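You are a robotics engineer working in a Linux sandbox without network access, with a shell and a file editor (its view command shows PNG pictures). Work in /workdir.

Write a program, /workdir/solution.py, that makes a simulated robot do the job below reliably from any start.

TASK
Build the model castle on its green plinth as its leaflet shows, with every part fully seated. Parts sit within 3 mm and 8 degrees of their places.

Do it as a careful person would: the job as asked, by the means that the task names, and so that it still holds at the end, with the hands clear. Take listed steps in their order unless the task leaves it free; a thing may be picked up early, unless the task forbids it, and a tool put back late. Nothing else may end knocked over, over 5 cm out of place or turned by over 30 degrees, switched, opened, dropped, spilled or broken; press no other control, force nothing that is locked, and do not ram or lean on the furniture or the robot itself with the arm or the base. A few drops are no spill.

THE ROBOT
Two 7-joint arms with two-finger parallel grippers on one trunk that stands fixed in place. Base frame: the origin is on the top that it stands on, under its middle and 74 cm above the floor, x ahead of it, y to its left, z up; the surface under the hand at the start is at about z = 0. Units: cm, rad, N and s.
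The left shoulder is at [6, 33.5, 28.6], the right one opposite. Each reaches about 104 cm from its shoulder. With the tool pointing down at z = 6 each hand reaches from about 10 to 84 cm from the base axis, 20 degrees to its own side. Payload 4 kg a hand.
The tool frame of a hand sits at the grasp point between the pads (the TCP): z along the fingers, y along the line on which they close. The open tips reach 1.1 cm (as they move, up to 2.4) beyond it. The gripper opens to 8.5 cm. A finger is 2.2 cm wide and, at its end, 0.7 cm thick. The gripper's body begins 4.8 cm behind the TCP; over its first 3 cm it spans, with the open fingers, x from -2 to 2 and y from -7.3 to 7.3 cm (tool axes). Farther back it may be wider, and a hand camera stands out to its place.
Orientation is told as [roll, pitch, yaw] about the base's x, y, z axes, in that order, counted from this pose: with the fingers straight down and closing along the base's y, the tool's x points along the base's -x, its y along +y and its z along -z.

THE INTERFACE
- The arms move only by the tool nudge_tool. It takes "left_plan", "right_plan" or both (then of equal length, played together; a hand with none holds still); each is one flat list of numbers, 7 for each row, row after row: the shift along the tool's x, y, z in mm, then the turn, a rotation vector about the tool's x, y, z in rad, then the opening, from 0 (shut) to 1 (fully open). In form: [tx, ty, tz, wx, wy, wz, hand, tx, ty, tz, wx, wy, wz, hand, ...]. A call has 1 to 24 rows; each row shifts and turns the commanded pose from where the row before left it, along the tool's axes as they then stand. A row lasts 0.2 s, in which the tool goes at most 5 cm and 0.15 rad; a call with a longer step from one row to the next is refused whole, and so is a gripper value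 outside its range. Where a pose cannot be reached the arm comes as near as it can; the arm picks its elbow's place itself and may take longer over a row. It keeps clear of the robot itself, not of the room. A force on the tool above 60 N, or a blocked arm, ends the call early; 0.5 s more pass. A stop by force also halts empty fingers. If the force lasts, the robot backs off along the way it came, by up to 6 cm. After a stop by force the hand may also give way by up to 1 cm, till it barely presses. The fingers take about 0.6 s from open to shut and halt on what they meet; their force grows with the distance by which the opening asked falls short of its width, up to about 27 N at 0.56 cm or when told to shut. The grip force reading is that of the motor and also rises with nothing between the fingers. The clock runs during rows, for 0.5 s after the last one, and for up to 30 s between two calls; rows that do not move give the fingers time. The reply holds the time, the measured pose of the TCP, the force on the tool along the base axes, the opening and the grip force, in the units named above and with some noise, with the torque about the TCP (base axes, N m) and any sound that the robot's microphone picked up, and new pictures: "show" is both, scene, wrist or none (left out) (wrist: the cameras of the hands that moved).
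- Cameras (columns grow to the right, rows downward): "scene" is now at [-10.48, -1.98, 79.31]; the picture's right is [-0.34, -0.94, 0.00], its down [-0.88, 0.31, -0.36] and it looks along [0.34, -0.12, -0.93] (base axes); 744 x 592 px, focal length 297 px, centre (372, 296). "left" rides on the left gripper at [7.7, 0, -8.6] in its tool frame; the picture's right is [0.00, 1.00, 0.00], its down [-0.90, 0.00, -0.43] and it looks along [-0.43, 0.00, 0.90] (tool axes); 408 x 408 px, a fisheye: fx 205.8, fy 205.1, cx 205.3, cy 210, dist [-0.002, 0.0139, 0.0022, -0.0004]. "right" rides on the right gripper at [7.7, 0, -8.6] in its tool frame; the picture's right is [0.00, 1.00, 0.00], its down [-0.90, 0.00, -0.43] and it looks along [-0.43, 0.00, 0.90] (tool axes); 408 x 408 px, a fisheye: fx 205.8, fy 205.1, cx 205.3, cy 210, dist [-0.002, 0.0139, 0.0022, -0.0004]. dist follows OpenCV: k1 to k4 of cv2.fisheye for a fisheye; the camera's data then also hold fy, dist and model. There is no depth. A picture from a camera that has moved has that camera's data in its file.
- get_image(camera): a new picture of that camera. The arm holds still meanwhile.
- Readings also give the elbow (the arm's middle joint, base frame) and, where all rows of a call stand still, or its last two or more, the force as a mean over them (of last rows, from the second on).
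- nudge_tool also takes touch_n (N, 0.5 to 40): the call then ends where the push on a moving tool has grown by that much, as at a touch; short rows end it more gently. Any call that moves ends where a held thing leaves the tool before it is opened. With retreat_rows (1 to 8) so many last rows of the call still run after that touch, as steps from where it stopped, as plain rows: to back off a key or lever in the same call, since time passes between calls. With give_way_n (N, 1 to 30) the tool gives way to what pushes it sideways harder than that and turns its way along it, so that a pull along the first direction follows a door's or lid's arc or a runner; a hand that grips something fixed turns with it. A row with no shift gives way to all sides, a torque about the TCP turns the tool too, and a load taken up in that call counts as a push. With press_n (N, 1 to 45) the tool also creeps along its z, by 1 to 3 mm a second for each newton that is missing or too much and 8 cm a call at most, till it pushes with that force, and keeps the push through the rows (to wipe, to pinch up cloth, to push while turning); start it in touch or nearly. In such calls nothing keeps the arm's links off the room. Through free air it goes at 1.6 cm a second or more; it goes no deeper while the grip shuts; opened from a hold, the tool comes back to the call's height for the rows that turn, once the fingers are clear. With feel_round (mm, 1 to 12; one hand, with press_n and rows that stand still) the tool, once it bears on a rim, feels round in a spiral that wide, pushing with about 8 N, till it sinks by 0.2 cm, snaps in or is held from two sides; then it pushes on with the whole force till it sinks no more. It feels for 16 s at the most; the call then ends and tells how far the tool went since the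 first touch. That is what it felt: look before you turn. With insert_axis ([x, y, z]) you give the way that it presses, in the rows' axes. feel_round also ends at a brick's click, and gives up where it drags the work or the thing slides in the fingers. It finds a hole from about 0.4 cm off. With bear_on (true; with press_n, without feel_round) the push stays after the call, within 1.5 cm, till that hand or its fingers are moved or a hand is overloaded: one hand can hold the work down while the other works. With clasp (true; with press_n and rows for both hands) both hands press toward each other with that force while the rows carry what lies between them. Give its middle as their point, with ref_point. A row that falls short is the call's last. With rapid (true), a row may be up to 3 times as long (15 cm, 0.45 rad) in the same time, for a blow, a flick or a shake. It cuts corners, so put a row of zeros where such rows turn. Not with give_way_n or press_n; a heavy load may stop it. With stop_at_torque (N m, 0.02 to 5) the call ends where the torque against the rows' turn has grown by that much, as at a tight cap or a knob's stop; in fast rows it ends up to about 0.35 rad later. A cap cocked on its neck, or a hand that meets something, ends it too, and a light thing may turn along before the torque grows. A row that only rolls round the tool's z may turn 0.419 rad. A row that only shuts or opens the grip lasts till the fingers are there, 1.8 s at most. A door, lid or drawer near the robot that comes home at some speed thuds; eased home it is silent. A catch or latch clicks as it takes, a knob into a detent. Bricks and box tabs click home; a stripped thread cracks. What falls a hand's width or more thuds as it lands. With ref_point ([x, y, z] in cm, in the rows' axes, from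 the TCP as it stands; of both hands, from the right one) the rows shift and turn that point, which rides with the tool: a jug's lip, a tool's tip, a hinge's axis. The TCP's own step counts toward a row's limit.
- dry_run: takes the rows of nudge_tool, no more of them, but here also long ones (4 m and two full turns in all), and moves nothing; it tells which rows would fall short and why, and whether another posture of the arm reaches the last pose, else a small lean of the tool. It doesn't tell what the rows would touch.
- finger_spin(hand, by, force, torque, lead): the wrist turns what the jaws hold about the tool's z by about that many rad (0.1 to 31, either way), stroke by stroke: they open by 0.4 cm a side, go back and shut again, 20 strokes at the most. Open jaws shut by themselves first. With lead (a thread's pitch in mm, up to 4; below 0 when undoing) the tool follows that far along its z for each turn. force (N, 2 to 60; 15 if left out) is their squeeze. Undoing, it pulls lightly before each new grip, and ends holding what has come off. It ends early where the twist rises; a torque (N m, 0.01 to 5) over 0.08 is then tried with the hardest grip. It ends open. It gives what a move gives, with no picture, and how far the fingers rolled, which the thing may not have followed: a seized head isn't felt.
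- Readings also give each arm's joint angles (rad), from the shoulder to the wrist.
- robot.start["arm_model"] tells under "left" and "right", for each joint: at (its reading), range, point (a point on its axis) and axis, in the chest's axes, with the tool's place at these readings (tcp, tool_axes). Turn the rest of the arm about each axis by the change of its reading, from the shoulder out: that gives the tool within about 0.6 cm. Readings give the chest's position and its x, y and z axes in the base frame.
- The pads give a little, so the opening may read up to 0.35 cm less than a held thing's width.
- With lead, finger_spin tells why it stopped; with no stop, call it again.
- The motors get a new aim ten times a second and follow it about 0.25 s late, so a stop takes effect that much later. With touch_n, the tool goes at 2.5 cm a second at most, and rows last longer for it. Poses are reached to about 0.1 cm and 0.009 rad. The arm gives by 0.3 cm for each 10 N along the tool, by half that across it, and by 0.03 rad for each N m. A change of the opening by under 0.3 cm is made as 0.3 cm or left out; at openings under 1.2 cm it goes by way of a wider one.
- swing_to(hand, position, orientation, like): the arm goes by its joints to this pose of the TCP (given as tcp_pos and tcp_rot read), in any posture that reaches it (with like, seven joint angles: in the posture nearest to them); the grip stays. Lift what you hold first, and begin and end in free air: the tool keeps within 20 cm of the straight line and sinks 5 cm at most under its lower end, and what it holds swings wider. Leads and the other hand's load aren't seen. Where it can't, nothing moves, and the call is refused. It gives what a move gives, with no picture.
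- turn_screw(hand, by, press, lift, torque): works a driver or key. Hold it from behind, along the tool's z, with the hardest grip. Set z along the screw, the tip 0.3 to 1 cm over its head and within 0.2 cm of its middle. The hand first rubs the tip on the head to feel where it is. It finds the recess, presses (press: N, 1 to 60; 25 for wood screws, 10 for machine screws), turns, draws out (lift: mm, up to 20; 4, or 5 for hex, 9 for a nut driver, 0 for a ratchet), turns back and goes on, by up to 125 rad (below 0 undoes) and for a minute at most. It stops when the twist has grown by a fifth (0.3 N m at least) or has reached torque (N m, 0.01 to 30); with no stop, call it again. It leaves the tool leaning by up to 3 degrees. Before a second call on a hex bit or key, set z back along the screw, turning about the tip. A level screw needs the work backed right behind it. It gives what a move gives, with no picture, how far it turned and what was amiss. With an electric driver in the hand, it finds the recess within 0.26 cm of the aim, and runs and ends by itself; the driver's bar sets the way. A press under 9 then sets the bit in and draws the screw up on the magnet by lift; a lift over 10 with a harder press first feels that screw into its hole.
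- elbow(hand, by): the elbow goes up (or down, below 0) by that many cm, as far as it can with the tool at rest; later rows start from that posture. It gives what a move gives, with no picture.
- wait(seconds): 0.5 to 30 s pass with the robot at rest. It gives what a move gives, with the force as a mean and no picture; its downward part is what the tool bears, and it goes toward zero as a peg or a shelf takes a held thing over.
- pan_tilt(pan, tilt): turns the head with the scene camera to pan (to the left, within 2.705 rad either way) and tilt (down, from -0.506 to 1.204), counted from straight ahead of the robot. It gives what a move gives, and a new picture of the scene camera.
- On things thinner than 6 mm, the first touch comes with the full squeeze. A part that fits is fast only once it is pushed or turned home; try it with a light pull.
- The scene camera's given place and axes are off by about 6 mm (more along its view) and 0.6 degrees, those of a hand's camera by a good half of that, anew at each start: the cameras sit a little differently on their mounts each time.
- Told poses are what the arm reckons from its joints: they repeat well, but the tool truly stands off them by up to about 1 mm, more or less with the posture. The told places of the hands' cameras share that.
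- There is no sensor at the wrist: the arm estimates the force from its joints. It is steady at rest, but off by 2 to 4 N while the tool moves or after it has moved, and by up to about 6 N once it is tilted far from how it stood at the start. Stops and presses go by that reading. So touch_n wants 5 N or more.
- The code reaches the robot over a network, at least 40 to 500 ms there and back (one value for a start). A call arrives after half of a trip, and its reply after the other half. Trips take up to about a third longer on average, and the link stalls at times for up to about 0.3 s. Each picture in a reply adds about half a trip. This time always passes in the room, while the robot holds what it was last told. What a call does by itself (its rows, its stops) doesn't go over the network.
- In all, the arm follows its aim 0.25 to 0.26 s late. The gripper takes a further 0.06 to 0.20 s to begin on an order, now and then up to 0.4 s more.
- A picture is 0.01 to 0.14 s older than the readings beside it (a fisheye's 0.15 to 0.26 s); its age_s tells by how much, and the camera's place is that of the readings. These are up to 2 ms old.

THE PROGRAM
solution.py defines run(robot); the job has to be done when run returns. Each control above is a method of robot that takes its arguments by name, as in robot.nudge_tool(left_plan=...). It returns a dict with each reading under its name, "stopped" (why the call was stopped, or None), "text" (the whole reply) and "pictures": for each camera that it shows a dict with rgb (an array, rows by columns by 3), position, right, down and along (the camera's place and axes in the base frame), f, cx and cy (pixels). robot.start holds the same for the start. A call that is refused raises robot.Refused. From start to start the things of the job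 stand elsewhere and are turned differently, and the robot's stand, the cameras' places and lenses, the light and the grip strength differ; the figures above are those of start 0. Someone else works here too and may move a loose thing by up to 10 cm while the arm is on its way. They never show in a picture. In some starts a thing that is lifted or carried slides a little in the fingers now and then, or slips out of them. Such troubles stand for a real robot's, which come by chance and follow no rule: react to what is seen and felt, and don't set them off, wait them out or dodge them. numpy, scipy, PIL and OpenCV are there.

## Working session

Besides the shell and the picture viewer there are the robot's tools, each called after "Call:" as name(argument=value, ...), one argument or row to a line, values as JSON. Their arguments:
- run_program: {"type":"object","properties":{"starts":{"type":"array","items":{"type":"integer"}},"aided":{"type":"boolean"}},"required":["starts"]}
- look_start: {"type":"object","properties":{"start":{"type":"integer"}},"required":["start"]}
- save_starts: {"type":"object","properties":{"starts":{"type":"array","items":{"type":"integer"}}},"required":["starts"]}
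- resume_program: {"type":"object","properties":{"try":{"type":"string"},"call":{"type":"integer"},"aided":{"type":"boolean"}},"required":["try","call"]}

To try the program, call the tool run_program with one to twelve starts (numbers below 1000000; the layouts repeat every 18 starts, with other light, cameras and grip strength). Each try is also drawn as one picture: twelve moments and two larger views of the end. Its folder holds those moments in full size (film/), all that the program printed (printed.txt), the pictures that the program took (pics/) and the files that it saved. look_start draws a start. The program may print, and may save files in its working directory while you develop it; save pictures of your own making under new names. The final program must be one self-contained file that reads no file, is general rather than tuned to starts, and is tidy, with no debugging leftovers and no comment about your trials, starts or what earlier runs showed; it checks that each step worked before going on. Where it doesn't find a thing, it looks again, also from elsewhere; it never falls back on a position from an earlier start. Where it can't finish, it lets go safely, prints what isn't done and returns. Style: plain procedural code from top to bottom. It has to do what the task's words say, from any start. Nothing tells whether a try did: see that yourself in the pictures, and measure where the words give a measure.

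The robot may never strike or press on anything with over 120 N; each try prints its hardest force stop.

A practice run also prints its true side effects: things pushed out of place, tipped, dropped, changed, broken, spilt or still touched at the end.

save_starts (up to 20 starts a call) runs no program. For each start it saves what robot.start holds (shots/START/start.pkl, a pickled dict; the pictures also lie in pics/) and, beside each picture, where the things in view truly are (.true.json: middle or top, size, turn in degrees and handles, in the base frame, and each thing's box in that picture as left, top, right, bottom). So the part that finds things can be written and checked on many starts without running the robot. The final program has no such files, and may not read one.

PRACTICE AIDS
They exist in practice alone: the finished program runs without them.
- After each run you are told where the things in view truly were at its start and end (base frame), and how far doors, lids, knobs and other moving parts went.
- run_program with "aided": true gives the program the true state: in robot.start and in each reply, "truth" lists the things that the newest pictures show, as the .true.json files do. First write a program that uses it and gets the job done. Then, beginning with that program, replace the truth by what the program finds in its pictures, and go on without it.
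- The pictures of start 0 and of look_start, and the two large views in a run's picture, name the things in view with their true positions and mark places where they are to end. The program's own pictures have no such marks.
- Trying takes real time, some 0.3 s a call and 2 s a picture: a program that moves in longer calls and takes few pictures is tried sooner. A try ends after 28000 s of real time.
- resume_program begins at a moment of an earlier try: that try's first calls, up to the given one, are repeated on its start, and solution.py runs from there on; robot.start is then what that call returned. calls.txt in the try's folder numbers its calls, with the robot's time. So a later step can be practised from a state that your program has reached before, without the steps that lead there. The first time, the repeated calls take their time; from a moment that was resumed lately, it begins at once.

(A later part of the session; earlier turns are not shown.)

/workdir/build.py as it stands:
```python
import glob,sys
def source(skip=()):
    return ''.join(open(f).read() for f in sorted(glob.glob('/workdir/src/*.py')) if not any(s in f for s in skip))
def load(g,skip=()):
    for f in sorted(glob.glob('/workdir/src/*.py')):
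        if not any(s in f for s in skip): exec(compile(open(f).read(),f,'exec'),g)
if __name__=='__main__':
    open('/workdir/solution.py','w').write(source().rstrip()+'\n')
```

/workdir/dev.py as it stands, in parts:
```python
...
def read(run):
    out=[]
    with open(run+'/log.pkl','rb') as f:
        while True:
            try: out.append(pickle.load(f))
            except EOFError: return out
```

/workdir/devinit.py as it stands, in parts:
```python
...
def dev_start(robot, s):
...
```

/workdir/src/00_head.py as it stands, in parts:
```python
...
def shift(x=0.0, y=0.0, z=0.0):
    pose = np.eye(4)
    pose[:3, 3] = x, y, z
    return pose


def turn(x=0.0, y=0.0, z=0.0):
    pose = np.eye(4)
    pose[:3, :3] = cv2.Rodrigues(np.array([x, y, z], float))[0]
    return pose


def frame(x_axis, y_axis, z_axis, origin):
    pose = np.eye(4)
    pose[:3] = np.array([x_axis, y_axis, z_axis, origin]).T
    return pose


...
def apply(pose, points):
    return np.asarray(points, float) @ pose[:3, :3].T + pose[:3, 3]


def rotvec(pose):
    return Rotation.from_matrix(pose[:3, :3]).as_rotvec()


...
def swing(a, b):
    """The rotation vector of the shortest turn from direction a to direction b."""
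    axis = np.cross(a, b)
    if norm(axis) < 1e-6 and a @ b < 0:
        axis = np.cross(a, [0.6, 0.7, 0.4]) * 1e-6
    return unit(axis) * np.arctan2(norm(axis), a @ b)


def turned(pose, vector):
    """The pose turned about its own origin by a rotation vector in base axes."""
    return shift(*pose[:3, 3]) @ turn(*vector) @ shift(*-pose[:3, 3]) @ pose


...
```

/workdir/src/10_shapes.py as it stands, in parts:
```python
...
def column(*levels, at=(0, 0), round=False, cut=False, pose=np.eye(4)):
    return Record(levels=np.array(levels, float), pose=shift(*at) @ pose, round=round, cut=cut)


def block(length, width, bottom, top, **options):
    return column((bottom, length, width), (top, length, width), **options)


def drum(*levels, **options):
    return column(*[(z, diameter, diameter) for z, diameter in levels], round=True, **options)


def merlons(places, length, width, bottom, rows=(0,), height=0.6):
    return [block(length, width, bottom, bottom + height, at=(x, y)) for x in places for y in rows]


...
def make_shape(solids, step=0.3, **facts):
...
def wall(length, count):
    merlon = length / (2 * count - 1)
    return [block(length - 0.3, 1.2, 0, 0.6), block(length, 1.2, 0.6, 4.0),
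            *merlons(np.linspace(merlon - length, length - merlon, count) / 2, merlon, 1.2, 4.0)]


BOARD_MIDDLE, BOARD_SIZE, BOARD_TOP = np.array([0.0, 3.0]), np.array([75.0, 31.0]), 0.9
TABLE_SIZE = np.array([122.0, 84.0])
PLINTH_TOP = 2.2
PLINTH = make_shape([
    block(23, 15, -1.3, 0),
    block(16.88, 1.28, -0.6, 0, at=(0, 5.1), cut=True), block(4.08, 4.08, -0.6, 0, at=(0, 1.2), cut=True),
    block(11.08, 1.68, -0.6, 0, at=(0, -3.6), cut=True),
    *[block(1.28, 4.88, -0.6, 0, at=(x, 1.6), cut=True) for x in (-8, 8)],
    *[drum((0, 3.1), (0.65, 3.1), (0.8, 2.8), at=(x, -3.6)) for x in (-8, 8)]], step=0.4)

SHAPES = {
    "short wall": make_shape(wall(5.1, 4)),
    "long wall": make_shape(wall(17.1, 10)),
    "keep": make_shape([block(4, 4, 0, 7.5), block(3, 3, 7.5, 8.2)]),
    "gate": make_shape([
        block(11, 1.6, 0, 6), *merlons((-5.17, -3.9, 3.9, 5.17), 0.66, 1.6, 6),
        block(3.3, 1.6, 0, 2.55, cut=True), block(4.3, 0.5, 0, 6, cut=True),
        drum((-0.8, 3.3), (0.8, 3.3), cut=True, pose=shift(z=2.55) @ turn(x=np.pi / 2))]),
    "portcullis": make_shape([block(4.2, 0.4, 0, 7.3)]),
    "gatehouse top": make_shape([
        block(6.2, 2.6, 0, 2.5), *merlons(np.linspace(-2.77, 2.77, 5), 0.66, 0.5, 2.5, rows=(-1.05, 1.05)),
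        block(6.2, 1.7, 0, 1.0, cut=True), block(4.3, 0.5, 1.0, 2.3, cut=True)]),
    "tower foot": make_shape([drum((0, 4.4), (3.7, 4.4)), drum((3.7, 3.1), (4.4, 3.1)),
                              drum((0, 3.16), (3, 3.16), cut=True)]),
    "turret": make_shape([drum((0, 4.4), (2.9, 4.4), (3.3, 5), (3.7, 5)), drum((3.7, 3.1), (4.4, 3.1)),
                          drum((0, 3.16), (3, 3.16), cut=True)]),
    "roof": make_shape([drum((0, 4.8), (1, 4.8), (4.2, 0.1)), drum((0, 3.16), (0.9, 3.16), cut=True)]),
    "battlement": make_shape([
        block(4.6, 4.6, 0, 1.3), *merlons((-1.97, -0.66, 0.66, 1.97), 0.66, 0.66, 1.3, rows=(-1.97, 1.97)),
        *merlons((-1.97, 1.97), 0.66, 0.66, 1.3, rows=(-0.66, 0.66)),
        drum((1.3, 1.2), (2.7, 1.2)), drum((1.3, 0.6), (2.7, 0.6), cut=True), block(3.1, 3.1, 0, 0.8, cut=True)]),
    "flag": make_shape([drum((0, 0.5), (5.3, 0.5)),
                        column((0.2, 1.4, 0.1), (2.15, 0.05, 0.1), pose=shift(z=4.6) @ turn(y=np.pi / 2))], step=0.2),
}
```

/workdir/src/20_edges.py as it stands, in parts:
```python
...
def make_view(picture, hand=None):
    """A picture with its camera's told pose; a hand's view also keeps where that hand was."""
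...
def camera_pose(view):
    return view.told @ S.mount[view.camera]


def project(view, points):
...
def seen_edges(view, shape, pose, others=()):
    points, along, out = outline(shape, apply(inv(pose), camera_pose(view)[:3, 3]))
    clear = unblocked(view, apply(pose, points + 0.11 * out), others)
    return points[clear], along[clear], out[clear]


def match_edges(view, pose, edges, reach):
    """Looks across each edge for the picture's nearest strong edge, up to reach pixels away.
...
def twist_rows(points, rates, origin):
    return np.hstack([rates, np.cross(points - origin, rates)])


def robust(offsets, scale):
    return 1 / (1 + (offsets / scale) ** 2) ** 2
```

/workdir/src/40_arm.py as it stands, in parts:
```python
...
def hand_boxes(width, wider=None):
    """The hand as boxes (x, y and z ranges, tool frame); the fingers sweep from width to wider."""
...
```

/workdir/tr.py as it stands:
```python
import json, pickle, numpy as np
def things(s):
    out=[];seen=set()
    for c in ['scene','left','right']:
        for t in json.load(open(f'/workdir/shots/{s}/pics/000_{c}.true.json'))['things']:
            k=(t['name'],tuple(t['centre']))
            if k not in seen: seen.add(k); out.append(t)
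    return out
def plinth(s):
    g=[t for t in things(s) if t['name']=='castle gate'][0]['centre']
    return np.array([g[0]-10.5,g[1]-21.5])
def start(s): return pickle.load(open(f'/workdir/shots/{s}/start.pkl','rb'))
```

Call:
run_program(
  starts=[27,28,29,30,31,32,33,34,35],
  aided=true,
)

```text
start 27: the program ran to its end; ended at 129 s after 51 calls; force stops 0; side effects: none; picture: runs/012_start27/film.png
truly, at the start (base frame, cm): long castle wall middle [42.2, 6.9, 3.2], turned 79.0 degrees; short castle wall middle [13.3, -1.2, 3.2], turned -13.0 degrees; short castle wall middle [18.9, -34.6, 0.6], turned -165.0 degrees; castle gate middle [36.0, 28.0, 4.2], turned -90.0 degrees; portcullis middle [27.5, -13.5, 4.6], turned -90.0 degrees; gatehouse top middle [32.9, 43.9, 2.5], turned -15.0 degrees; grey tower foot middle [22.8, 43.5, 3.1], turned -2.0 degrees; white turret middle [17.1, 35.0, 3.1], turned -166.0 degrees; blue turret roof middle [43.4, 33.1, 3.0], turned 133.0 degrees; grey tower foot middle [40.5, 19.3, 3.1], turned 173.0 degrees; white turret middle [13.2, 6.7, 3.1], turned 141.0 degrees; blue turret roof middle [13.1, 43.7, 2.8], turned 154.0 degrees; castle keep middle [14.6, -22.2, 5.0], turned -19.0 degrees; keep battlement middle [45.2, -19.6, 2.0], turned 64.0 degrees; red flag middle [36.5, -28.6, 3.5], turned -90.0 degrees; castle leaflet middle [57.0, 6.4, 13.3], turned -92.0 degrees
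truly, at the end (base frame, cm): long castle wall middle [42.2, 6.9, 3.2], turned 79.0 degrees; short castle wall middle [13.3, -1.2, 3.2], turned -13.0 degrees; short castle wall middle [18.9, -34.6, 0.6], turned -165.0 degrees; castle gate middle [36.0, 28.0, 4.2], turned -90.0 degrees; portcullis middle [27.5, -13.5, 4.6], turned -90.0 degrees; gatehouse top middle [32.9, 43.9, 2.5], turned -15.0 degrees; grey tower foot middle [22.8, 43.5, 3.1], turned -2.0 degrees; white turret middle [17.1, 35.0, 3.1], turned -166.0 degrees; blue turret roof middle [43.4, 33.1, 3.0], turned 133.0 degrees; grey tower foot middle [40.5, 19.3, 3.1], turned 173.0 degrees; white turret middle [13.2, 6.7, 3.1], turned 141.0 degrees; blue turret roof middle [13.1, 43.7, 2.8], turned 154.0 degrees; castle keep middle [14.6, -22.2, 5.0], turned -19.0 degrees; keep battlement middle [45.2, -19.6, 2.0], turned 64.0 degrees
real 99.32497143745422

start 28: the program ran to its end; ended at 81 s after 49 calls; force stops 0; side effects: none; picture: runs/012_start28/film.png
truly, at the start (base frame, cm): long castle wall middle [45.0, -17.4, 3.2], turned -84.0 degrees; short castle wall middle [27.4, -36.5, 3.2], turned 157.0 degrees; short castle wall middle [18.6, -12.8, 3.2], turned 123.0 degrees; castle gate middle [41.0, 13.0, 4.2], turned -90.0 degrees; portcullis middle [32.5, -28.5, 4.6], turned -90.0 degrees; gatehouse top middle [51.8, 13.4, 1.3], turned -90.0 degrees; grey tower foot middle [16.0, 29.6, 2.6], turned -65.0 degrees; white turret middle [50.3, 24.5, 2.8], turned 56.0 degrees; blue turret roof middle [20.5, 22.1, 3.0], turned -4.0 degrees; grey tower foot middle [34.2, 7.2, 3.1], turned -172.0 degrees; white turret middle [18.4, 12.3, 3.1], turned -2.0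 degrees; blue turret roof middle [16.9, -0.5, 2.8], turned 27.0 degrees; castle keep middle [12.4, -40.2, 2.0], turned -150.0 degrees; keep battlement middle [35.9, -36.2, 2.3], turned 151.0 degrees; red flag middle [41.5, -43.6, 3.5], turned -90.0 degrees; castle leaflet middle [62.9, -12.8, 13.3], turned -92.0 degrees
truly, at the end (base frame, cm): long castle wall middle [45.0, -17.4, 3.2], turned -84.0 degrees; short castle wall middle [27.4, -36.5, 3.2], turned 157.0 degrees; short castle wall middle [18.6, -12.8, 3.2], turned 123.0 degrees; castle gate middle [41.0, 13.0, 4.2], turned -90.0 degrees; portcullis middle [32.5, -28.5, 4.6], turned -90.0 degrees; gatehouse top middle [51.8, 13.4, 1.3], turned -90.0 degrees; grey tower foot middle [16.0, 29.6, 2.6], turned -65.0 degrees; white turret middle [50.3, 24.5, 2.8], turned 56.0 degrees; blue turret roof middle [20.5, 22.1, 3.0], turned -4.0 degrees; grey tower foot middle [34.2, 7.2, 3.1], turned -172.0 degrees; white turret middle [18.4, 12.3, 3.1], turned -2.0 degrees; blue turret roof middle [16.9, -0.5, 2.8], turned 27.0 degrees; castle keep middle [12.4, -40.2, 2.0], turned -150.0 degrees; keep battlement middle [35.9, -36.2, 2.3], turned 151.0 degrees
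real 67.89701867103577

start 29: the program ran to its end; ended at 73 s after 49 calls; force stops 0; side effects: none; picture: runs/012_start29/film.png
truly, at the start (base frame, cm): long castle wall middle [30.5, -14.0, 3.2], turned 179.0 degrees; short castle wall middle [33.6, -24.1, 3.2], turned -22.0 degrees; short castle wall middle [36.3, -38.4, 2.8], turned -67.0 degrees; castle gate middle [41.0, 23.0, 4.2], turned -90.0 degrees; portcullis middle [32.5, -18.5, 4.6], turned -90.0 degrees; gatehouse top middle [45.1, 31.2, 2.5], turned 1.0 degrees; grey tower foot middle [35.0, 26.9, 3.1], turned 11.0 degrees; white turret middle [16.6, 23.5, 2.8], turned -39.0 degrees; blue turret roof middle [16.6, 13.7, 2.7], turned -22.0 degrees; grey tower foot middle [47.0, 20.5, 3.1], turned -33.0 degrees; white turret middle [44.2, 37.7, 3.1], turned -120.0 degrees; blue turret roof middle [33.2, 38.0, 3.0], turned -77.0 degrees; castle keep middle [27.4, -36.3, 5.0], turned 114.0 degrees; keep battlement middle [18.2, -6.2, 2.3], turned -135.0 degrees; red flag middle [41.5, -33.5, 3.5], turned -90.0 degrees; castle leaflet middle [64.3, 0.1, 13.3], turned -90.0 degrees
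truly, at the end (base frame, cm): long castle wall middle [30.5, -14.0, 3.2], turned 179.0 degrees; short castle wall middle [33.6, -24.1, 3.2], turned -22.0 degrees; short castle wall middle [36.3, -38.4, 2.8], turned -67.0 degrees; castle gate middle [41.0, 23.0, 4.2], turned -90.0 degrees; portcullis middle [32.5, -18.5, 4.6], turned -90.0 degrees; gatehouse top middle [45.1, 31.2, 2.5], turned 1.0 degrees; grey tower foot middle [35.0, 26.9, 3.1], turned 11.0 degrees; white turret middle [16.6, 23.5, 2.8], turned -39.0 degrees; blue turret roof middle [16.6, 13.7, 2.7], turned -22.0 degrees; grey tower foot middle [47.0, 20.5, 3.1], turned -33.0 degrees; white turret middle [44.2, 37.7, 3.1], turned -120.0 degrees; blue turret roof middle [33.2, 38.0, 3.0], turned -77.0 degrees; castle keep middle [27.4, -36.3, 5.0], turned 114.0 degrees; keep battlement middle [18.2, -6.2, 2.3], turned -135.0 degrees
left -8 40 0 no clear way for the left hand
left -8 40 3 no clear way for the left hand
left -8 40 6 no clear way for the left hand
real 66.99583530426025

start 30: the program ran to its end; ended at 104 s after 52 calls; force stops 0; side effects: none; picture: runs/012_start30/film.png
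truly, at the start (base frame, cm): long castle wall middle [37.6, -17.8, 3.2], turned -107.0 degrees; short castle wall middle [15.3, -6.1, 3.2], turned 75.0 degrees; short castle wall middle [17.7, -24.1, 3.2], turned -10.0 degrees; castle gate middle [36.0, 18.0, 4.2], turned -90.0 degrees; portcullis middle [27.5, -23.5, 4.6], turned -90.0 degrees; gatehouse top middle [46.8, 24.4, 1.3], turned -104.0 degrees; grey tower foot middle [35.8, 31.7, 3.1], turned -64.0 degrees; white turret middle [13.8, 21.9, 3.1], turned -124.0 degrees; blue turret roof middle [11.7, 9.9, 2.7], turned 118.0 degrees; grey tower foot middle [43.1, 13.9, 3.1], turned -174.0 degrees; white turret middle [26.5, 22.5, 3.1], turned -90.0 degrees; blue turret roof middle [19.3, 35.6, 2.8], turned -80.0 degrees; castle keep middle [21.6, -31.6, 5.0], turned -99.0 degrees; keep battlement middle [30.7, -35.7, 2.3], turned -69.0 degrees; red flag middle [36.5, -38.6, 3.5], turned -90.0 degrees; castle leaflet middle [58.2, -6.1, 13.3], turned -88.0 degrees
truly, at the end (base frame, cm): long castle wall middle [37.6, -17.8, 3.2], turned -107.0 degrees; short castle wall middle [15.3, -6.1, 3.2], turned 75.0 degrees; short castle wall middle [17.7, -24.1, 3.2], turned -10.0 degrees; castle gate middle [36.0, 18.0, 4.2], turned -90.0 degrees; portcullis middle [27.5, -23.5, 4.6], turned -90.0 degrees; gatehouse top middle [46.8, 24.4, 1.3], turned -104.0 degrees; grey tower foot middle [35.8, 31.7, 3.1], turned -64.0 degrees; white turret middle [13.8, 21.9, 3.1], turned -124.0 degrees; blue turret roof middle [11.7, 9.9, 2.7], turned 118.0 degrees; grey tower foot middle [43.1, 13.9, 3.1], turned -174.0 degrees; white turret middle [26.5, 22.5, 3.1], turned -90.0 degrees; blue turret roof middle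 [19.3, 35.6, 2.8], turned -80.0 degrees; castle keep middle [21.6, -31.6, 5.0], turned -99.0 degrees; keep battlement middle [30.7, -35.7, 2.3], turned -69.0 degrees; red flag middle [36.5, -38.6, 3.5], turned -90.0 degrees
real 83.52582454681396

start 31: the program ran to its end; ended at 114 s after 52 calls; force stops 0; side effects: none; picture: runs/012_start31/film.png
truly, at the start (base frame, cm): long castle wall middle [46.3, -9.7, 3.2], turned 86.0 degrees; short castle wall middle [45.1, -22.7, 3.2], turned -114.0 degrees; short castle wall middle [37.1, -17.7, 3.2], turned 127.0 degrees; castle gate middle [41.0, 33.0, 4.2], turned -90.0 degrees; portcullis middle [32.5, -8.5, 4.6], turned -90.0 degrees; gatehouse top middle [47.2, 36.5, 2.5], turned 26.0 degrees; grey tower foot middle [16.2, 11.9, 2.7], turned -111.0 degrees; white turret middle [19.9, 30.7, 3.1], turned 39.0 degrees; blue turret roof middle [25.5, 49.4, 3.0], turned -23.0 degrees; grey tower foot middle [45.0, 11.3, 3.1], turned -11.0 degrees; white turret middle [31.5, 37.5, 3.1], turned -90.0 degrees; blue turret roof middle [33.7, 44.4, 3.0], turned 17.0 degrees; castle keep middle [25.9, -32.2, 2.0], turned -25.0 degrees; keep battlement middle [18.9, -26.5, 2.0], turned 156.0 degrees; red flag middle [41.5, -23.6, 3.5], turned -90.0 degrees; castle plinth middle [30.5, 11.5, 2.0], turned -90.0 degrees
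truly, at the end (base frame, cm): long castle wall middle [46.3, -9.7, 3.2], turned 86.0 degrees; short castle wall middle [45.1, -22.7, 3.2], turned -114.0 degrees; short castle wall middle [37.1, -17.7, 3.2], turned 127.0 degrees; castle gate middle [41.0, 33.0, 4.2], turned -90.0 degrees; portcullis middle [32.5, -8.5, 4.6], turned -90.0 degrees; gatehouse top middle [47.2, 36.5, 2.5], turned 26.0 degrees; grey tower foot middle [16.2, 11.9, 2.7], turned -111.0 degrees; white turret middle [19.9, 30.7, 3.1], turned 39.0 degrees; blue turret roof middle [25.5, 49.4, 3.0], turned -23.0 degrees; grey tower foot middle [45.0, 11.3, 3.1], turned -11.0 degrees; white turret middle [31.5, 37.5, 3.1], turned -90.0 degrees; blue turret roof middle [33.7, 44.4, 3.0], turned 17.0 degrees; castle keep middle [25.9, -32.2, 2.0], turned -25.0 degrees; keep battlement middle [18.9, -26.5, 2.0], turned 156.0 degrees; red flag middle [41.5, -23.6, 3.5], turned -90.0 degrees
real 89.26731157302856

start 32: the program ran to its end; ended at 98 s after 51 calls; force stops 0; side effects: none; picture: runs/012_start32/film.png
truly, at the start (base frame, cm): long castle wall middle [45.6, -3.1, 3.2], turned -83.0 degrees; short castle wall middle [27.8, -21.7, 3.2], turned 11.0 degrees; short castle wall middle [14.6, -31.3, 0.6], turned 54.0 degrees; castle gate middle [41.0, 23.0, 4.2], turned -90.0 degrees; portcullis middle [32.5, -18.5, 4.6], turned -90.0 degrees; gatehouse top middle [38.7, 35.3, 2.5], turned -2.0 degrees; grey tower foot middle [25.6, 17.9, 3.1], turned 16.0 degrees; white turret middle [18.8, 27.8, 3.1], turned -55.0 degrees; blue turret roof middle [48.9, 30.2, 3.0], turned 35.0 degrees; grey tower foot middle [34.8, 20.6, 3.1], turned 30.0 degrees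; white turret middle [26.9, 27.1, 3.1], turned 15.0 degrees; blue turret roof middle [43.5, 41.3, 2.6], turned -107.0 degrees; castle keep middle [42.7, -25.9, 5.0], turned -106.0 degrees; keep battlement middle [19.8, -22.9, 2.3], turned 174.0 degrees; red flag middle [41.5, -33.6, 3.5], turned -90.0 degrees; castle leaflet middle [61.7, 1.8, 13.3], turned -91.0 degrees
truly, at the end (base frame, cm): long castle wall middle [45.6, -3.1, 3.2], turned -83.0 degrees; short castle wall middle [27.8, -21.7, 3.2], turned 11.0 degrees; short castle wall middle [14.6, -31.3, 0.6], turned 54.0 degrees; castle gate middle [41.0, 23.0, 4.2], turned -90.0 degrees; portcullis middle [32.5, -18.5, 4.6], turned -90.0 degrees; gatehouse top middle [38.7, 35.3, 2.5], turned -2.0 degrees; grey tower foot middle [25.6, 17.9, 3.1], turned 16.0 degrees; white turret middle [18.8, 27.8, 3.1], turned -55.0 degrees; blue turret roof middle [48.9, 30.2, 3.0], turned 35.0 degrees; grey tower foot middle [34.8, 20.6, 3.1], turned 30.0 degrees; white turret middle [26.9, 27.1, 3.1], turned 15.0 degrees; blue turret roof middle [43.5, 41.3, 2.6], turned -107.0 degrees; castle keep middle [42.7, -25.9, 5.0], turned -106.0 degrees; keep battlement middle [19.8, -22.9, 2.3], turned 174.0 degrees; red flag middle [41.5, -33.6, 3.5], turned -90.0 degrees
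left -8 40 0 no clear way for the left hand
left -8 40 3 no clear way for the left hand
real 81.90308952331543

start 33: the program ran to its end; ended at 118 s after 50 calls; force stops 0; side effects: none; picture: runs/012_start33/film.png
truly, at the start (base frame, cm): long castle wall middle [42.5, -6.5, 3.2], turned -32.0 degrees; short castle wall middle [14.7, -26.6, 0.6], turned 108.0 degrees; short castle wall middle [26.3, -10.5, 3.2], turned 85.0 degrees; castle gate middle [41.0, 33.0, 4.2], turned -90.0 degrees; portcullis middle [32.5, -8.5, 4.6], turned -90.0 degrees; gatehouse top middle [48.2, 38.6, 2.5], turned -119.0 degrees; grey tower foot middle [46.8, 46.6, 3.1], turned -28.0 degrees; white turret middle [19.6, 36.5, 3.1], turned 167.0 degrees; blue turret roof middle [20.2, 45.1, 3.0], turned 23.0 degrees; grey tower foot middle [31.5, 29.5, 3.1], turned -90.0 degrees; white turret middle [35.2, 36.5, 3.1], turned -123.0 degrees; blue turret roof middle [34.8, 46.4, 3.0], turned 9.0 degrees; castle keep middle [46.7, -19.4, 5.0], turned 164.0 degrees; keep battlement middle [17.2, -10.7, 2.1], turned 60.0 degrees; red flag middle [41.5, -23.5, 3.5], turned -90.0 degrees; castle plinth middle [30.5, 11.5, 2.0], turned -90.0 degrees
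truly, at the end (base frame, cm): long castle wall middle [42.5, -6.5, 3.2], turned -32.0 degrees; short castle wall middle [14.7, -26.6, 0.6], turned 108.0 degrees; short castle wall middle [26.3, -10.5, 3.2], turned 85.0 degrees; castle gate middle [41.0, 33.0, 4.2], turned -90.0 degrees; portcullis middle [32.5, -8.5, 4.6], turned -90.0 degrees; gatehouse top middle [48.2, 38.6, 2.5], turned -119.0 degrees; grey tower foot middle [46.8, 46.6, 3.1], turned -28.0 degrees; white turret middle [19.6, 36.5, 3.1], turned 167.0 degrees; blue turret roof middle [20.2, 45.1, 3.0], turned 23.0 degrees; grey tower foot middle [31.5, 29.5, 3.1], turned -90.0 degrees; white turret middle [35.2, 36.5, 3.1], turned -123.0 degrees; blue turret roof middle [34.8, 46.4, 3.0], turned 9.0 degrees; castle keep middle [46.7, -19.4, 5.0], turned 164.0 degrees; keep battlement middle [17.2, -10.7, 2.1], turned 60.0 degrees
real 92.35419225692749

start 34: the program ran to its end; ended at 113 s after 51 calls; force stops 0; side effects: none; picture: runs/012_start34/film.png
truly, at the start (base frame, cm): long castle wall middle [46.5, 0.5, 3.2], turned 110.0 degrees; short castle wall middle [14.4, -12.4, 0.6], turned -69.0 degrees; short castle wall middle [25.8, -34.9, 3.2], turned 156.0 degrees; castle gate middle [41.0, 23.0, 4.2], turned -90.0 degrees; portcullis middle [32.5, -18.5, 4.6], turned -90.0 degrees; gatehouse top middle [21.1, 38.3, 2.5], turned 99.0 degrees; grey tower foot middle [19.3, 17.5, 3.1], turned -47.0 degrees; white turret middle [38.3, 37.9, 3.1], turned 51.0 degrees; blue turret roof middle [50.9, 27.8, 2.6], turned 148.0 degrees; grey tower foot middle [31.5, 19.5, 3.1], turned -90.0 degrees; white turret middle [25.3, 28.7, 3.1], turned -98.0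 degrees; blue turret roof middle [47.0, 36.4, 3.0], turned -116.0 degrees; castle keep middle [44.4, -24.8, 5.0], turned 3.0 degrees; keep battlement middle [34.7, -32.2, 2.3], turned 88.0 degrees; red flag middle [41.5, -33.6, 3.5], turned -90.0 degrees; castle leaflet middle [61.5, 1.5, 13.3], turned -90.0 degrees
truly, at the end (base frame, cm): long castle wall middle [46.5, 0.5, 3.2], turned 110.0 degrees; short castle wall middle [14.4, -12.4, 0.6], turned -69.0 degrees; short castle wall middle [25.8, -34.9, 3.2], turned 156.0 degrees; castle gate middle [41.0, 23.0, 4.2], turned -90.0 degrees; portcullis middle [32.5, -18.5, 4.6], turned -90.0 degrees; gatehouse top middle [21.1, 38.3, 2.5], turned 99.0 degrees; grey tower foot middle [19.3, 17.5, 3.1], turned -47.0 degrees; white turret middle [38.3, 37.9, 3.1], turned 51.0 degrees; blue turret roof middle [50.9, 27.8, 2.6], turned 148.0 degrees; grey tower foot middle [31.5, 19.5, 3.1], turned -90.0 degrees; white turret middle [25.3, 28.7, 3.1], turned -98.0 degrees; blue turret roof middle [47.0, 36.4, 3.0], turned -116.0 degrees; castle keep middle [44.4, -24.8, 5.0], turned 3.0 degrees; keep battlement middle [34.7, -32.2, 2.3], turned 88.0 degrees
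left -8 40 0 no clear way for the left hand
left -8 40 3 no clear way for the left hand
real 87.2984414100647

start 35: the program ran to its end; ended at 116 s after 52 calls; force stops 0; side effects: none; picture: runs/012_start35/film.png
truly, at the start (base frame, cm): long castle wall middle [44.9, -10.6, 3.2], turned -66.0 degrees; short castle wall middle [37.8, -26.2, 3.2], turned -63.0 degrees; short castle wall middle [37.3, -17.2, 3.2], turned 87.0 degrees; castle gate middle [41.0, 33.0, 4.2], turned -90.0 degrees; portcullis middle [32.5, -8.5, 4.6], turned -90.0 degrees; gatehouse top middle [49.5, 41.7, 2.4], turned -178.0 degrees; grey tower foot middle [18.8, 25.5, 3.1], turned 84.0 degrees; white turret middle [23.8, 34.0, 3.1], turned -90.0 degrees; blue turret roof middle [18.4, 49.5, 2.7], turned -73.0 degrees; grey tower foot middle [46.0, 16.6, 3.1], turned -112.0 degrees; white turret middle [35.0, 37.7, 3.1], turned -7.0 degrees; blue turret roof middle [45.4, 50.6, 2.8], turned 50.0 degrees; castle keep middle [20.5, -24.8, 5.0], turned -142.0 degrees; keep battlement middle [26.6, -17.8, 2.3], turned 110.0 degrees; red flag middle [41.5, -23.5, 3.5], turned -90.0 degrees; castle leaflet middle [62.6, 7.6, 13.3], turned -90.0 degrees
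truly, at the end (base frame, cm): long castle wall middle [44.9, -10.6, 3.2], turned -66.0 degrees; short castle wall middle [37.8, -26.2, 3.2], turned -63.0 degrees; short castle wall middle [37.3, -17.2, 3.2], turned 87.0 degrees; castle gate middle [41.0, 33.0, 4.2], turned -90.0 degrees; portcullis middle [32.5, -8.5, 4.6], turned -90.0 degrees; gatehouse top middle [49.5, 41.7, 2.4], turned -178.0 degrees; grey tower foot middle [18.8, 25.5, 3.1], turned 84.0 degrees; white turret middle [23.8, 34.0, 3.1], turned -90.0 degrees; blue turret roof middle [18.4, 49.5, 2.7], turned -73.0 degrees; grey tower foot middle [46.0, 16.6, 3.1], turned -112.0 degrees; white turret middle [35.0, 37.7, 3.1], turned -7.0 degrees; blue turret roof middle [45.4, 50.6, 2.8], turned 50.0 degrees; castle keep middle [20.5, -24.8, 5.0], turned -142.0 degrees; keep battlement middle [26.6, -17.8, 2.3], turned 110.0 degrees
real 90.85096096992493
```

View /workdir/v/a.png

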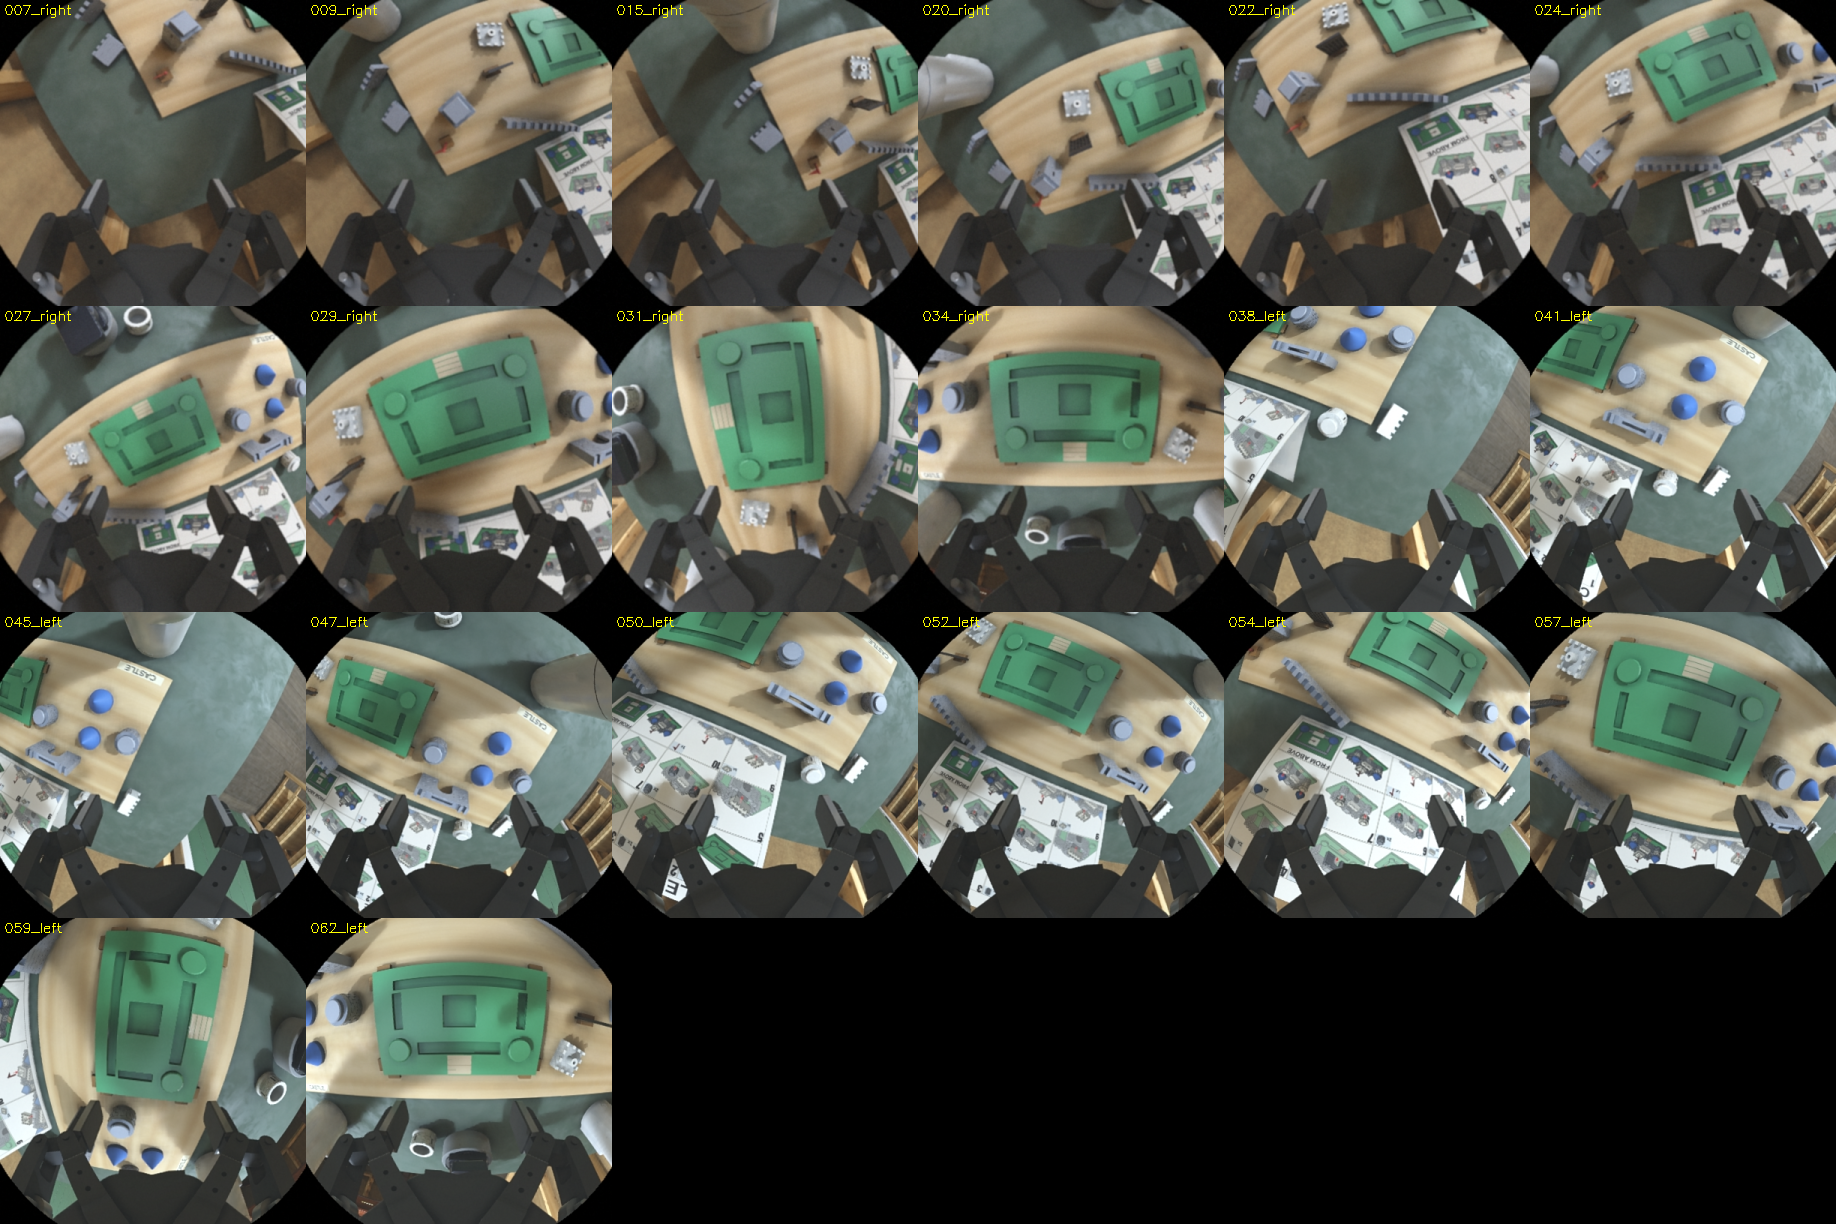

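```bash
cd /workdir; python3 - <<'E'
s=open('src/10_shapes.py').read()
s=s[:s.index('SHAPES = {')]+'''SHAPES = {
    "short wall": make_shape(wall(5.1, 4), colour="grey", turns=2),
    "long wall": make_shape(wall(17.1, 10), colour="grey", turns=2),
    "keep": make_shape([block(4, 4, 0, 7.4), column((7.4, 3, 3), (8.05, 3, 3), (8.2, 2.7, 2.7))],
                       colour="grey", turns=4),
    "gate": make_shape([
        block(11, 1.6, 0, 6), *merlons((-5.17, -3.9, 3.9, 5.17), 0.66, 1.6, 6),
        block(3.3, 1.6, 0, 2.55, cut=True), block(4.3, 0.5, 0, 6, cut=True),
        drum((-0.8, 3.3), (0.8, 3.3), cut=True, pose=shift(z=2.55) @ turn(x=np.pi / 2))], colour="grey", turns=2),
    "portcullis": make_shape([block(4.2, 0.4, 0, 7.3)], colour="black", turns=2),
    "gatehouse top": make_shape([
        block(6.2, 2.6, 0, 2.5), *merlons(np.linspace(-2.77, 2.77, 5), 0.66, 0.5, 2.5, rows=(-1.05, 1.05)),
        block(6.2, 1.7, 0, 0.8, cut=True), block(4.3, 0.5, 0.8, 2.2, cut=True)], colour="white", turns=2),
    "tower foot": make_shape([drum((0, 4.4), (3.6, 4.4)), boss(3.6), drum((0, 3.16), (3, 3.16), cut=True)],
                             colour="grey", turns=ROUND),
    "turret": make_shape([drum((0, 4.4), (2.8, 4.4), (3.2, 5), (3.6, 5)), boss(3.6),
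                          drum((0, 3.16), (3, 3.16), cut=True)], colour="white", turns=ROUND),
    "roof": make_shape([drum((0, 4.8), (1, 4.8), (4.2, 0.1)), drum((0, 3.16), (0.9, 3.16), cut=True)],
                       colour="blue", turns=ROUND),
    "battlement": make_shape([
        block(4.6, 4.6, 0, 1.3), *merlons((-1.97, -0.66, 0.66, 1.97), 0.66, 0.66, 1.3, rows=(-1.97, 1.97)),
        *merlons((-1.97, 1.97), 0.66, 0.66, 1.3, rows=(-0.66, 0.66)), drum((1.3, 1.2), (2.7, 1.2)),
        drum((1.2, 0.6), (2.7, 0.6), cut=True), block(3.1, 3.1, 0, 0.8, cut=True)], colour="white", turns=4),
    "flag": make_shape([drum((0, 0.5), (5.3, 0.5)),
                        column((0.2, 1.4, 0.1), (2.15, 0.05, 0.1), pose=shift(z=4.6) @ turn(y=np.pi / 2))],
                       step=0.2, colour="red", turns=1),
}
'''
s=s.replace('''BOARD_MIDDLE, BOARD_SIZE''','''def boss(bottom, **options):
    return drum((bottom, 3.1), (bottom + 0.65, 3.1), (bottom + 0.8, 2.8), **options)


ROUND = 24  # the turns that stand for a round part's symmetry
BOARD_MIDDLE, BOARD_SIZE''').replace('drum((0, 3.1), (0.65, 3.1), (0.8, 2.8), at=(x, -3.6))','boss(0, at=(x, -3.6))')
open('src/10_shapes.py','w').write(s)
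E
cat >> src/20_edges.py <<'E'


def solve(rows, offsets, weights, spread, pull, scale):
    """A robust least-squares step; spread and pull are the prior's widths and where its middle lies."""
    step = np.zeros(rows.shape[1])
    for k in range(4):
        weighted = rows.T * weights * robust(offsets - rows @ step, scale * (1 if k else 2))
        stiffness = weighted @ rows + np.diag(np.asarray(spread) ** -2.0)
        step = np.linalg.solve(stiffness, weighted @ offsets + pull * np.asarray(spread) ** -2.0)
    return step, stiffness


def fit_pose(shape, pose, views, spread, reaches, others=(), prior=None, axes=np.eye(3)):
    """Fits a shape's pose to the edges in views.

    spread is how far it may shift and turn from the prior along the axes (columns). The result's
    support is the share of its edges that the pictures confirm.
    """
    prior = pose if prior is None else prior
    both = np.kron(np.eye(2), axes)
    support, stiffness, edges = 0.0, np.eye(6), None
    for k, reach in enumerate(reaches):
        if k % 2 == 0:
            edges = [seen_edges(view, shape, pose, others) for view in views]
        found = [match_edges(view, pose, e, reach) for view, e in zip(views, edges) if len(e[0])]
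        if not found:
            break
        points, rates, offsets, weights = (np.concatenate(a) for a in zip(*found))
        middle = apply(pose, shape.middle)
        rows = twist_rows(points, rates, middle) @ both
        pull = np.r_[apply(prior, shape.middle) - middle, rotvec(prior @ inv(pose))] @ both
        step, stiffness = solve(rows, offsets, weights, spread, pull, max(reach / 3, 0.7))
        support = (weights * robust(offsets - rows @ step, 1.2)).sum() / (len(weights) + 10)
        step = both @ step
        pose = shift(*middle + step[:3]) @ turn(*step[3:]) @ shift(*-middle) @ pose
    return Record(pose=pose, support=support, error=np.sqrt(np.diag(np.linalg.inv(stiffness))))


def calibrate(views, reaches=(9, 9, 5, 5, 3, 2, 2)):
    """Finds the plinth's exact pose and how each camera really sits on its mount."""
    cameras = list(S.mount)
    spread = np.r_[3, 3, 0.03, 0.001, 0.001, 0.1, np.tile([0.3] * 3 + [0.008] * 3, len(cameras)),
                   np.tile([0.04] * 3 + [0.001] * 3, len(views))]
    for reach in reaches:
        rows, offsets, weights = [], [], []
        for k, view in enumerate(views):
            points, along, out = seen_edges(view, PLINTH, S.plinth)
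            top = abs(points[:, 2]) < 0.01
            if top.sum() < 30:
                continue
            points, rates, offset, weight = match_edges(view, S.plinth, (points[top], along[top]), reach)
            camera = camera_pose(view)
            by_camera = -twist_rows(apply(inv(camera), points), rates @ camera[:3, :3], 0)
            row = np.zeros((len(points), 1 + len(cameras) + len(views), 6))
            row[:, 0] = twist_rows(points, rates, S.plinth[:3, 3])
            row[:, 1 + cameras.index(view.camera)] = row[:, 1 + len(cameras) + k] = by_camera
            rows.append(row.reshape(len(points), -1)), offsets.append(offset), weights.append(weight)
        pull = np.zeros((1 + len(cameras) + len(views), 6))
        pull[0, 2:5] = PLINTH_TOP - S.plinth[2, 3], *swing(S.plinth[:3, 2], UP)[:2]
        pull[1:1 + len(cameras)] = [-np.r_[S.mount[c][:3, 3], rotvec(S.mount[c])] for c in cameras]
        rows, offsets, weights = np.vstack(rows), np.concatenate(offsets), np.concatenate(weights)
        step = solve(rows, offsets, weights, spread, pull.ravel(), max(reach / 3, 0.7))[0]
        support = np.average(robust(offsets - rows @ step, 1.2), weights=weights)
        step = step.reshape(-1, 6)
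        S.plinth = shift(*step[0, :3]) @ turned(S.plinth, step[0, 3:])
        for camera, change in zip(cameras, step[1:]):
            S.mount[camera] = S.mount[camera] @ shift(*change[:3]) @ turn(*change[3:])
    return support
E
cat > sv.py <<'E'
"""exec after build.load: loads survey data"""
from cam import load as _load
import glob, dev, pickle, os
exec(open('/workdir/devinit.py').read())
np.set_printoptions(precision=2,suppress=True,linewidth=200)
CAMT=frame([0,1,0],[-.9024,0,-.431],[-.431,0,.9024],[7.7,0,-8.6])
def load_view(f,width=8.5):
    cam=f.split('_')[-1][:-4]; v=make_view(_load(f),None if cam=='scene' else cam); v.file=f
    if cam!='scene': v.tool=v.told@inv(CAMT); v.blockers=[(hand_boxes(width)[:-2],v.tool)]
    return v
def load_survey(s,cal=True):
    d=glob.glob('/workdir/runs/01[12]_start%d'%(s%18+18))[0]
    L=dev.read(d); dev_start(Record(start=L[0][2]),s%18)
    views=[load_view(f) for f in sorted(glob.glob(d+'/pics/*.png')) if '/000_' not in f]
    c='/workdir/cache/cal%d.pkl'%s
    if cal and os.path.exists(c): S.plinth,S.mount=pickle.load(open(c,'rb'))
    return views
def draw(v,things,z=2,col=(0,0,255)):
    im=cv2.resize(v.rgb[:,:,::-1],None,fx=z,fy=z,interpolation=cv2.INTER_CUBIC)
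    for sh,p in things:
        e=seen_edges(v,sh,p)
        if len(e[0]):
          for u in project(v,apply(p,e[0])): cv2.circle(im,tuple(((u+.5)*z-.5).round().astype(int)),1 if z>3 else 0,col,-1)
    return im
def crop(v,im,c,r,z):
    u=((project(v,c)+.5)*z).astype(int); p=cv2.copyMakeBorder(im,600,600,600,600,0); u=np.clip(u+600,r,np.array(p.shape[1::-1])-r); return p[u[1]-r:u[1]+r,u[0]-r:u[0]+r]
E
mkdir -p cache; cat > t1.py <<'E'
import build,time; build.load(globals()); exec(open('sv.py').read())
for s in range(18):
    V=load_survey(s,False); t=time.time(); true=S.plinth.copy(); S.plinth=shift(.5,-.5)@S.plinth@turn(z=.02)
    sup=calibrate(V); print(s,round(sup,2),S.plinth[:3,3]-true[:3,3],rotvec(S.plinth@inv(true))*1e3,*[np.r_[S.mount[c][:3,3],rotvec(S.mount[c])*100] for c in S.mount],round(time.time()-t,1))
    pickle.dump((S.plinth,S.mount),open('cache/cal%d.pkl'%s,'wb'))
E
python3 t1.py
```

```text
0 0.9 [-0.    0.02 -0.  ] [0.34 0.15 0.56] [ 0.3  -0.16 -0.41 -0.35 -0.65 -0.02] [-0.72 -0.31  0.34 -0.04  0.29 -0.22] [-0.21  0.1  -0.58  0.47 -0.49 -0.36] 1.3
1 0.92 [-0.06 -0.04 -0.01] [-0.74  0.2   0.37] [ 0.06 -0.04 -0.28 -0.11 -0.71  0.31] [-0.09  0.18 -0.48  0.04 -0.55 -0.22] [-0.09  0.04 -0.07  0.01 -0.59  0.42] 1.0
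2 0.88 [-0.07  0.   -0.01] [-0.49 -0.09 -0.39] [ 0.31  0.02 -1.07  0.55 -0.78 -0.82] [-0.13  0.17 -0.65  0.82 -0.35  0.26] [-0.29  0.01  0.23  0.75 -0.93 -0.18] 1.1
3 0.88 [-0.04 -0.02 -0.01] [-0.5  -0.13  2.37] [ 0.16  0.32 -0.02  0.41  0.14 -0.27] [ 0.14  0.18  0.4  -0.31 -0.7  -0.47] [ 0.1   0.5  -1.22 -0.21  0.6  -0.09] 1.1
4 0.91 [0.01 0.01 0.  ] [-0.64 -0.47 -0.54] [ 0.1  -0.08 -0.45  0.5  -0.14 -0.81] [-0.12 -0.14  0.41 -0.18  0.02 -0.05] [ 0.14 -0.21  0.24  0.54  0.41  0.34] 1.0
5 0.9 [-0.07  0.    0.  ] [-0.27 -0.28  1.97] [-0.02  0.2  -0.28  0.45 -0.26 -0.41] [ 0.32  0.12 -0.29 -0.18 -0.35 -0.3 ] [ 0.23 -0.1   0.81 -0.03  0.82  0.1 ] 1.1
6 0.91 [-0.03  0.   -0.  ] [-0.36 -0.22 -1.34] [ 0.15  0.05 -0.02  0.11 -0.65 -0.38] [-0.23  0.17 -0.48  0.21 -0.68  0.39] [ 0.    0.13  0.18 -0.3  -0.05  0.75] 1.2
7 0.91 [ 0.02 -0.04 -0.  ] [-1.02 -0.31 -1.97] [ 0.15  0.09 -0.03  0.04 -0.78  0.43] [-0.14 -0.15  0.32  0.33 -0.21 -0.4 ] [ 0.05  0.18 -0.47 -0.2  -0.22 -0.13] 1.1
8 0.89 [-0.01 -0.02 -0.01] [-0.25  0.09 -0.07] [ 0.03  0.18 -0.78  0.47 -0.08 -0.02] [ 0.09 -0.37  0.06  0.06 -0.06  0.24] [ 0.15  0.31 -0.17 -1.15  0.47 -0.48] 1.1
9 0.91 [ 0.02  0.   -0.  ] [-0.5  -0.22  0.01] [ 0.17 -0.34  0.12  0.13  0.3   0.33] [-0.05  0.14 -0.49  0.42 -0.75  0.35] [-0.12  0.17 -0.16 -0.31 -0.94  1.27] 1.2
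10 0.92 [0.04 0.01 0.01] [ 0.51 -0.69 -1.49] [-0.07  0.35  0.2   0.69 -0.3  -0.8 ] [-0.39  0.39  0.17  0.36 -0.23 -0.02] [ 0.01  0.03  0.61 -0.4  -0.46  0.27] 1.3
11 0.91 [ 0. -0.  0.] [-0.17 -0.31 -1.11] [ 0.09  0.05 -0.21  0.36 -0.6   0.11] [ 0.29  0.14  0.03 -0.45 -0.55  0.01] [ 0.15  0.2   0.19 -1.06  1.1   0.9 ] 1.0
12 0.92 [0.02 0.05 0.01] [-0.14 -0.56  1.65] [ 0.36  0.31 -0.14 -0.19  0.24  0.25] [-0.09  0.    0.19  0.33 -0.03 -0.4 ] [ 0.15 -0.05  0.84  0.25  0.65  0.36] 1.1
13 0.92 [-0.04  0.06 -0.  ] [-0.27 -0.06  1.11] [-0.31  0.24 -0.3  -0.03 -0.2   0.27] [-0.18 -0.12  0.02 -0.33 -0.07  0.11] [-0.23 -0.08  0.02  0.46 -1.19  0.24] 1.1
14 0.9 [-0.03 -0.03 -0.  ] [-1.07 -0.24  1.59] [-0.11 -0.08  0.12  0.5  -0.16 -0.43] [-0.15  0.33 -0.24  0.03 -0.3  -0.13] [-0.12 -0.    0.12  0.12 -0.54  0.57] 1.1
15 0.91 [-0.01 -0.02 -0.  ] [-0.55  0.12 -0.15] [-0.2  -0.01  0.66 -0.02  0.   -0.34] [ 0.07  0.02 -0.59 -0.1  -0.59  0.42] [-0.12  0.01 -0.1   0.56 -0.64 -0.1 ] 1.2
16 0.9 [-0.01 -0.09  0.  ] [-0.44 -0.3  -0.77] [ 0.02 -0.02  0.64 -0.61  0.12  0.77] [ 0.17 -0.12 -0.05  0.01 -0.23  0.36] [ 0.26  0.05 -0.38  0.75  1.21  0.46] 1.2
17 0.91 [-0.04  0.08 -0.  ] [-0.14 -0.16  0.61] [ 0.15 -0.23  0.19 -0.31 -0.29  0.2 ] [ 0.5  -0.15 -0.74  0.47 -0.39 -0.69] [ 0.01 -0.07  0.22 -0.02  0.3  -0.2 ] 1.2
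```

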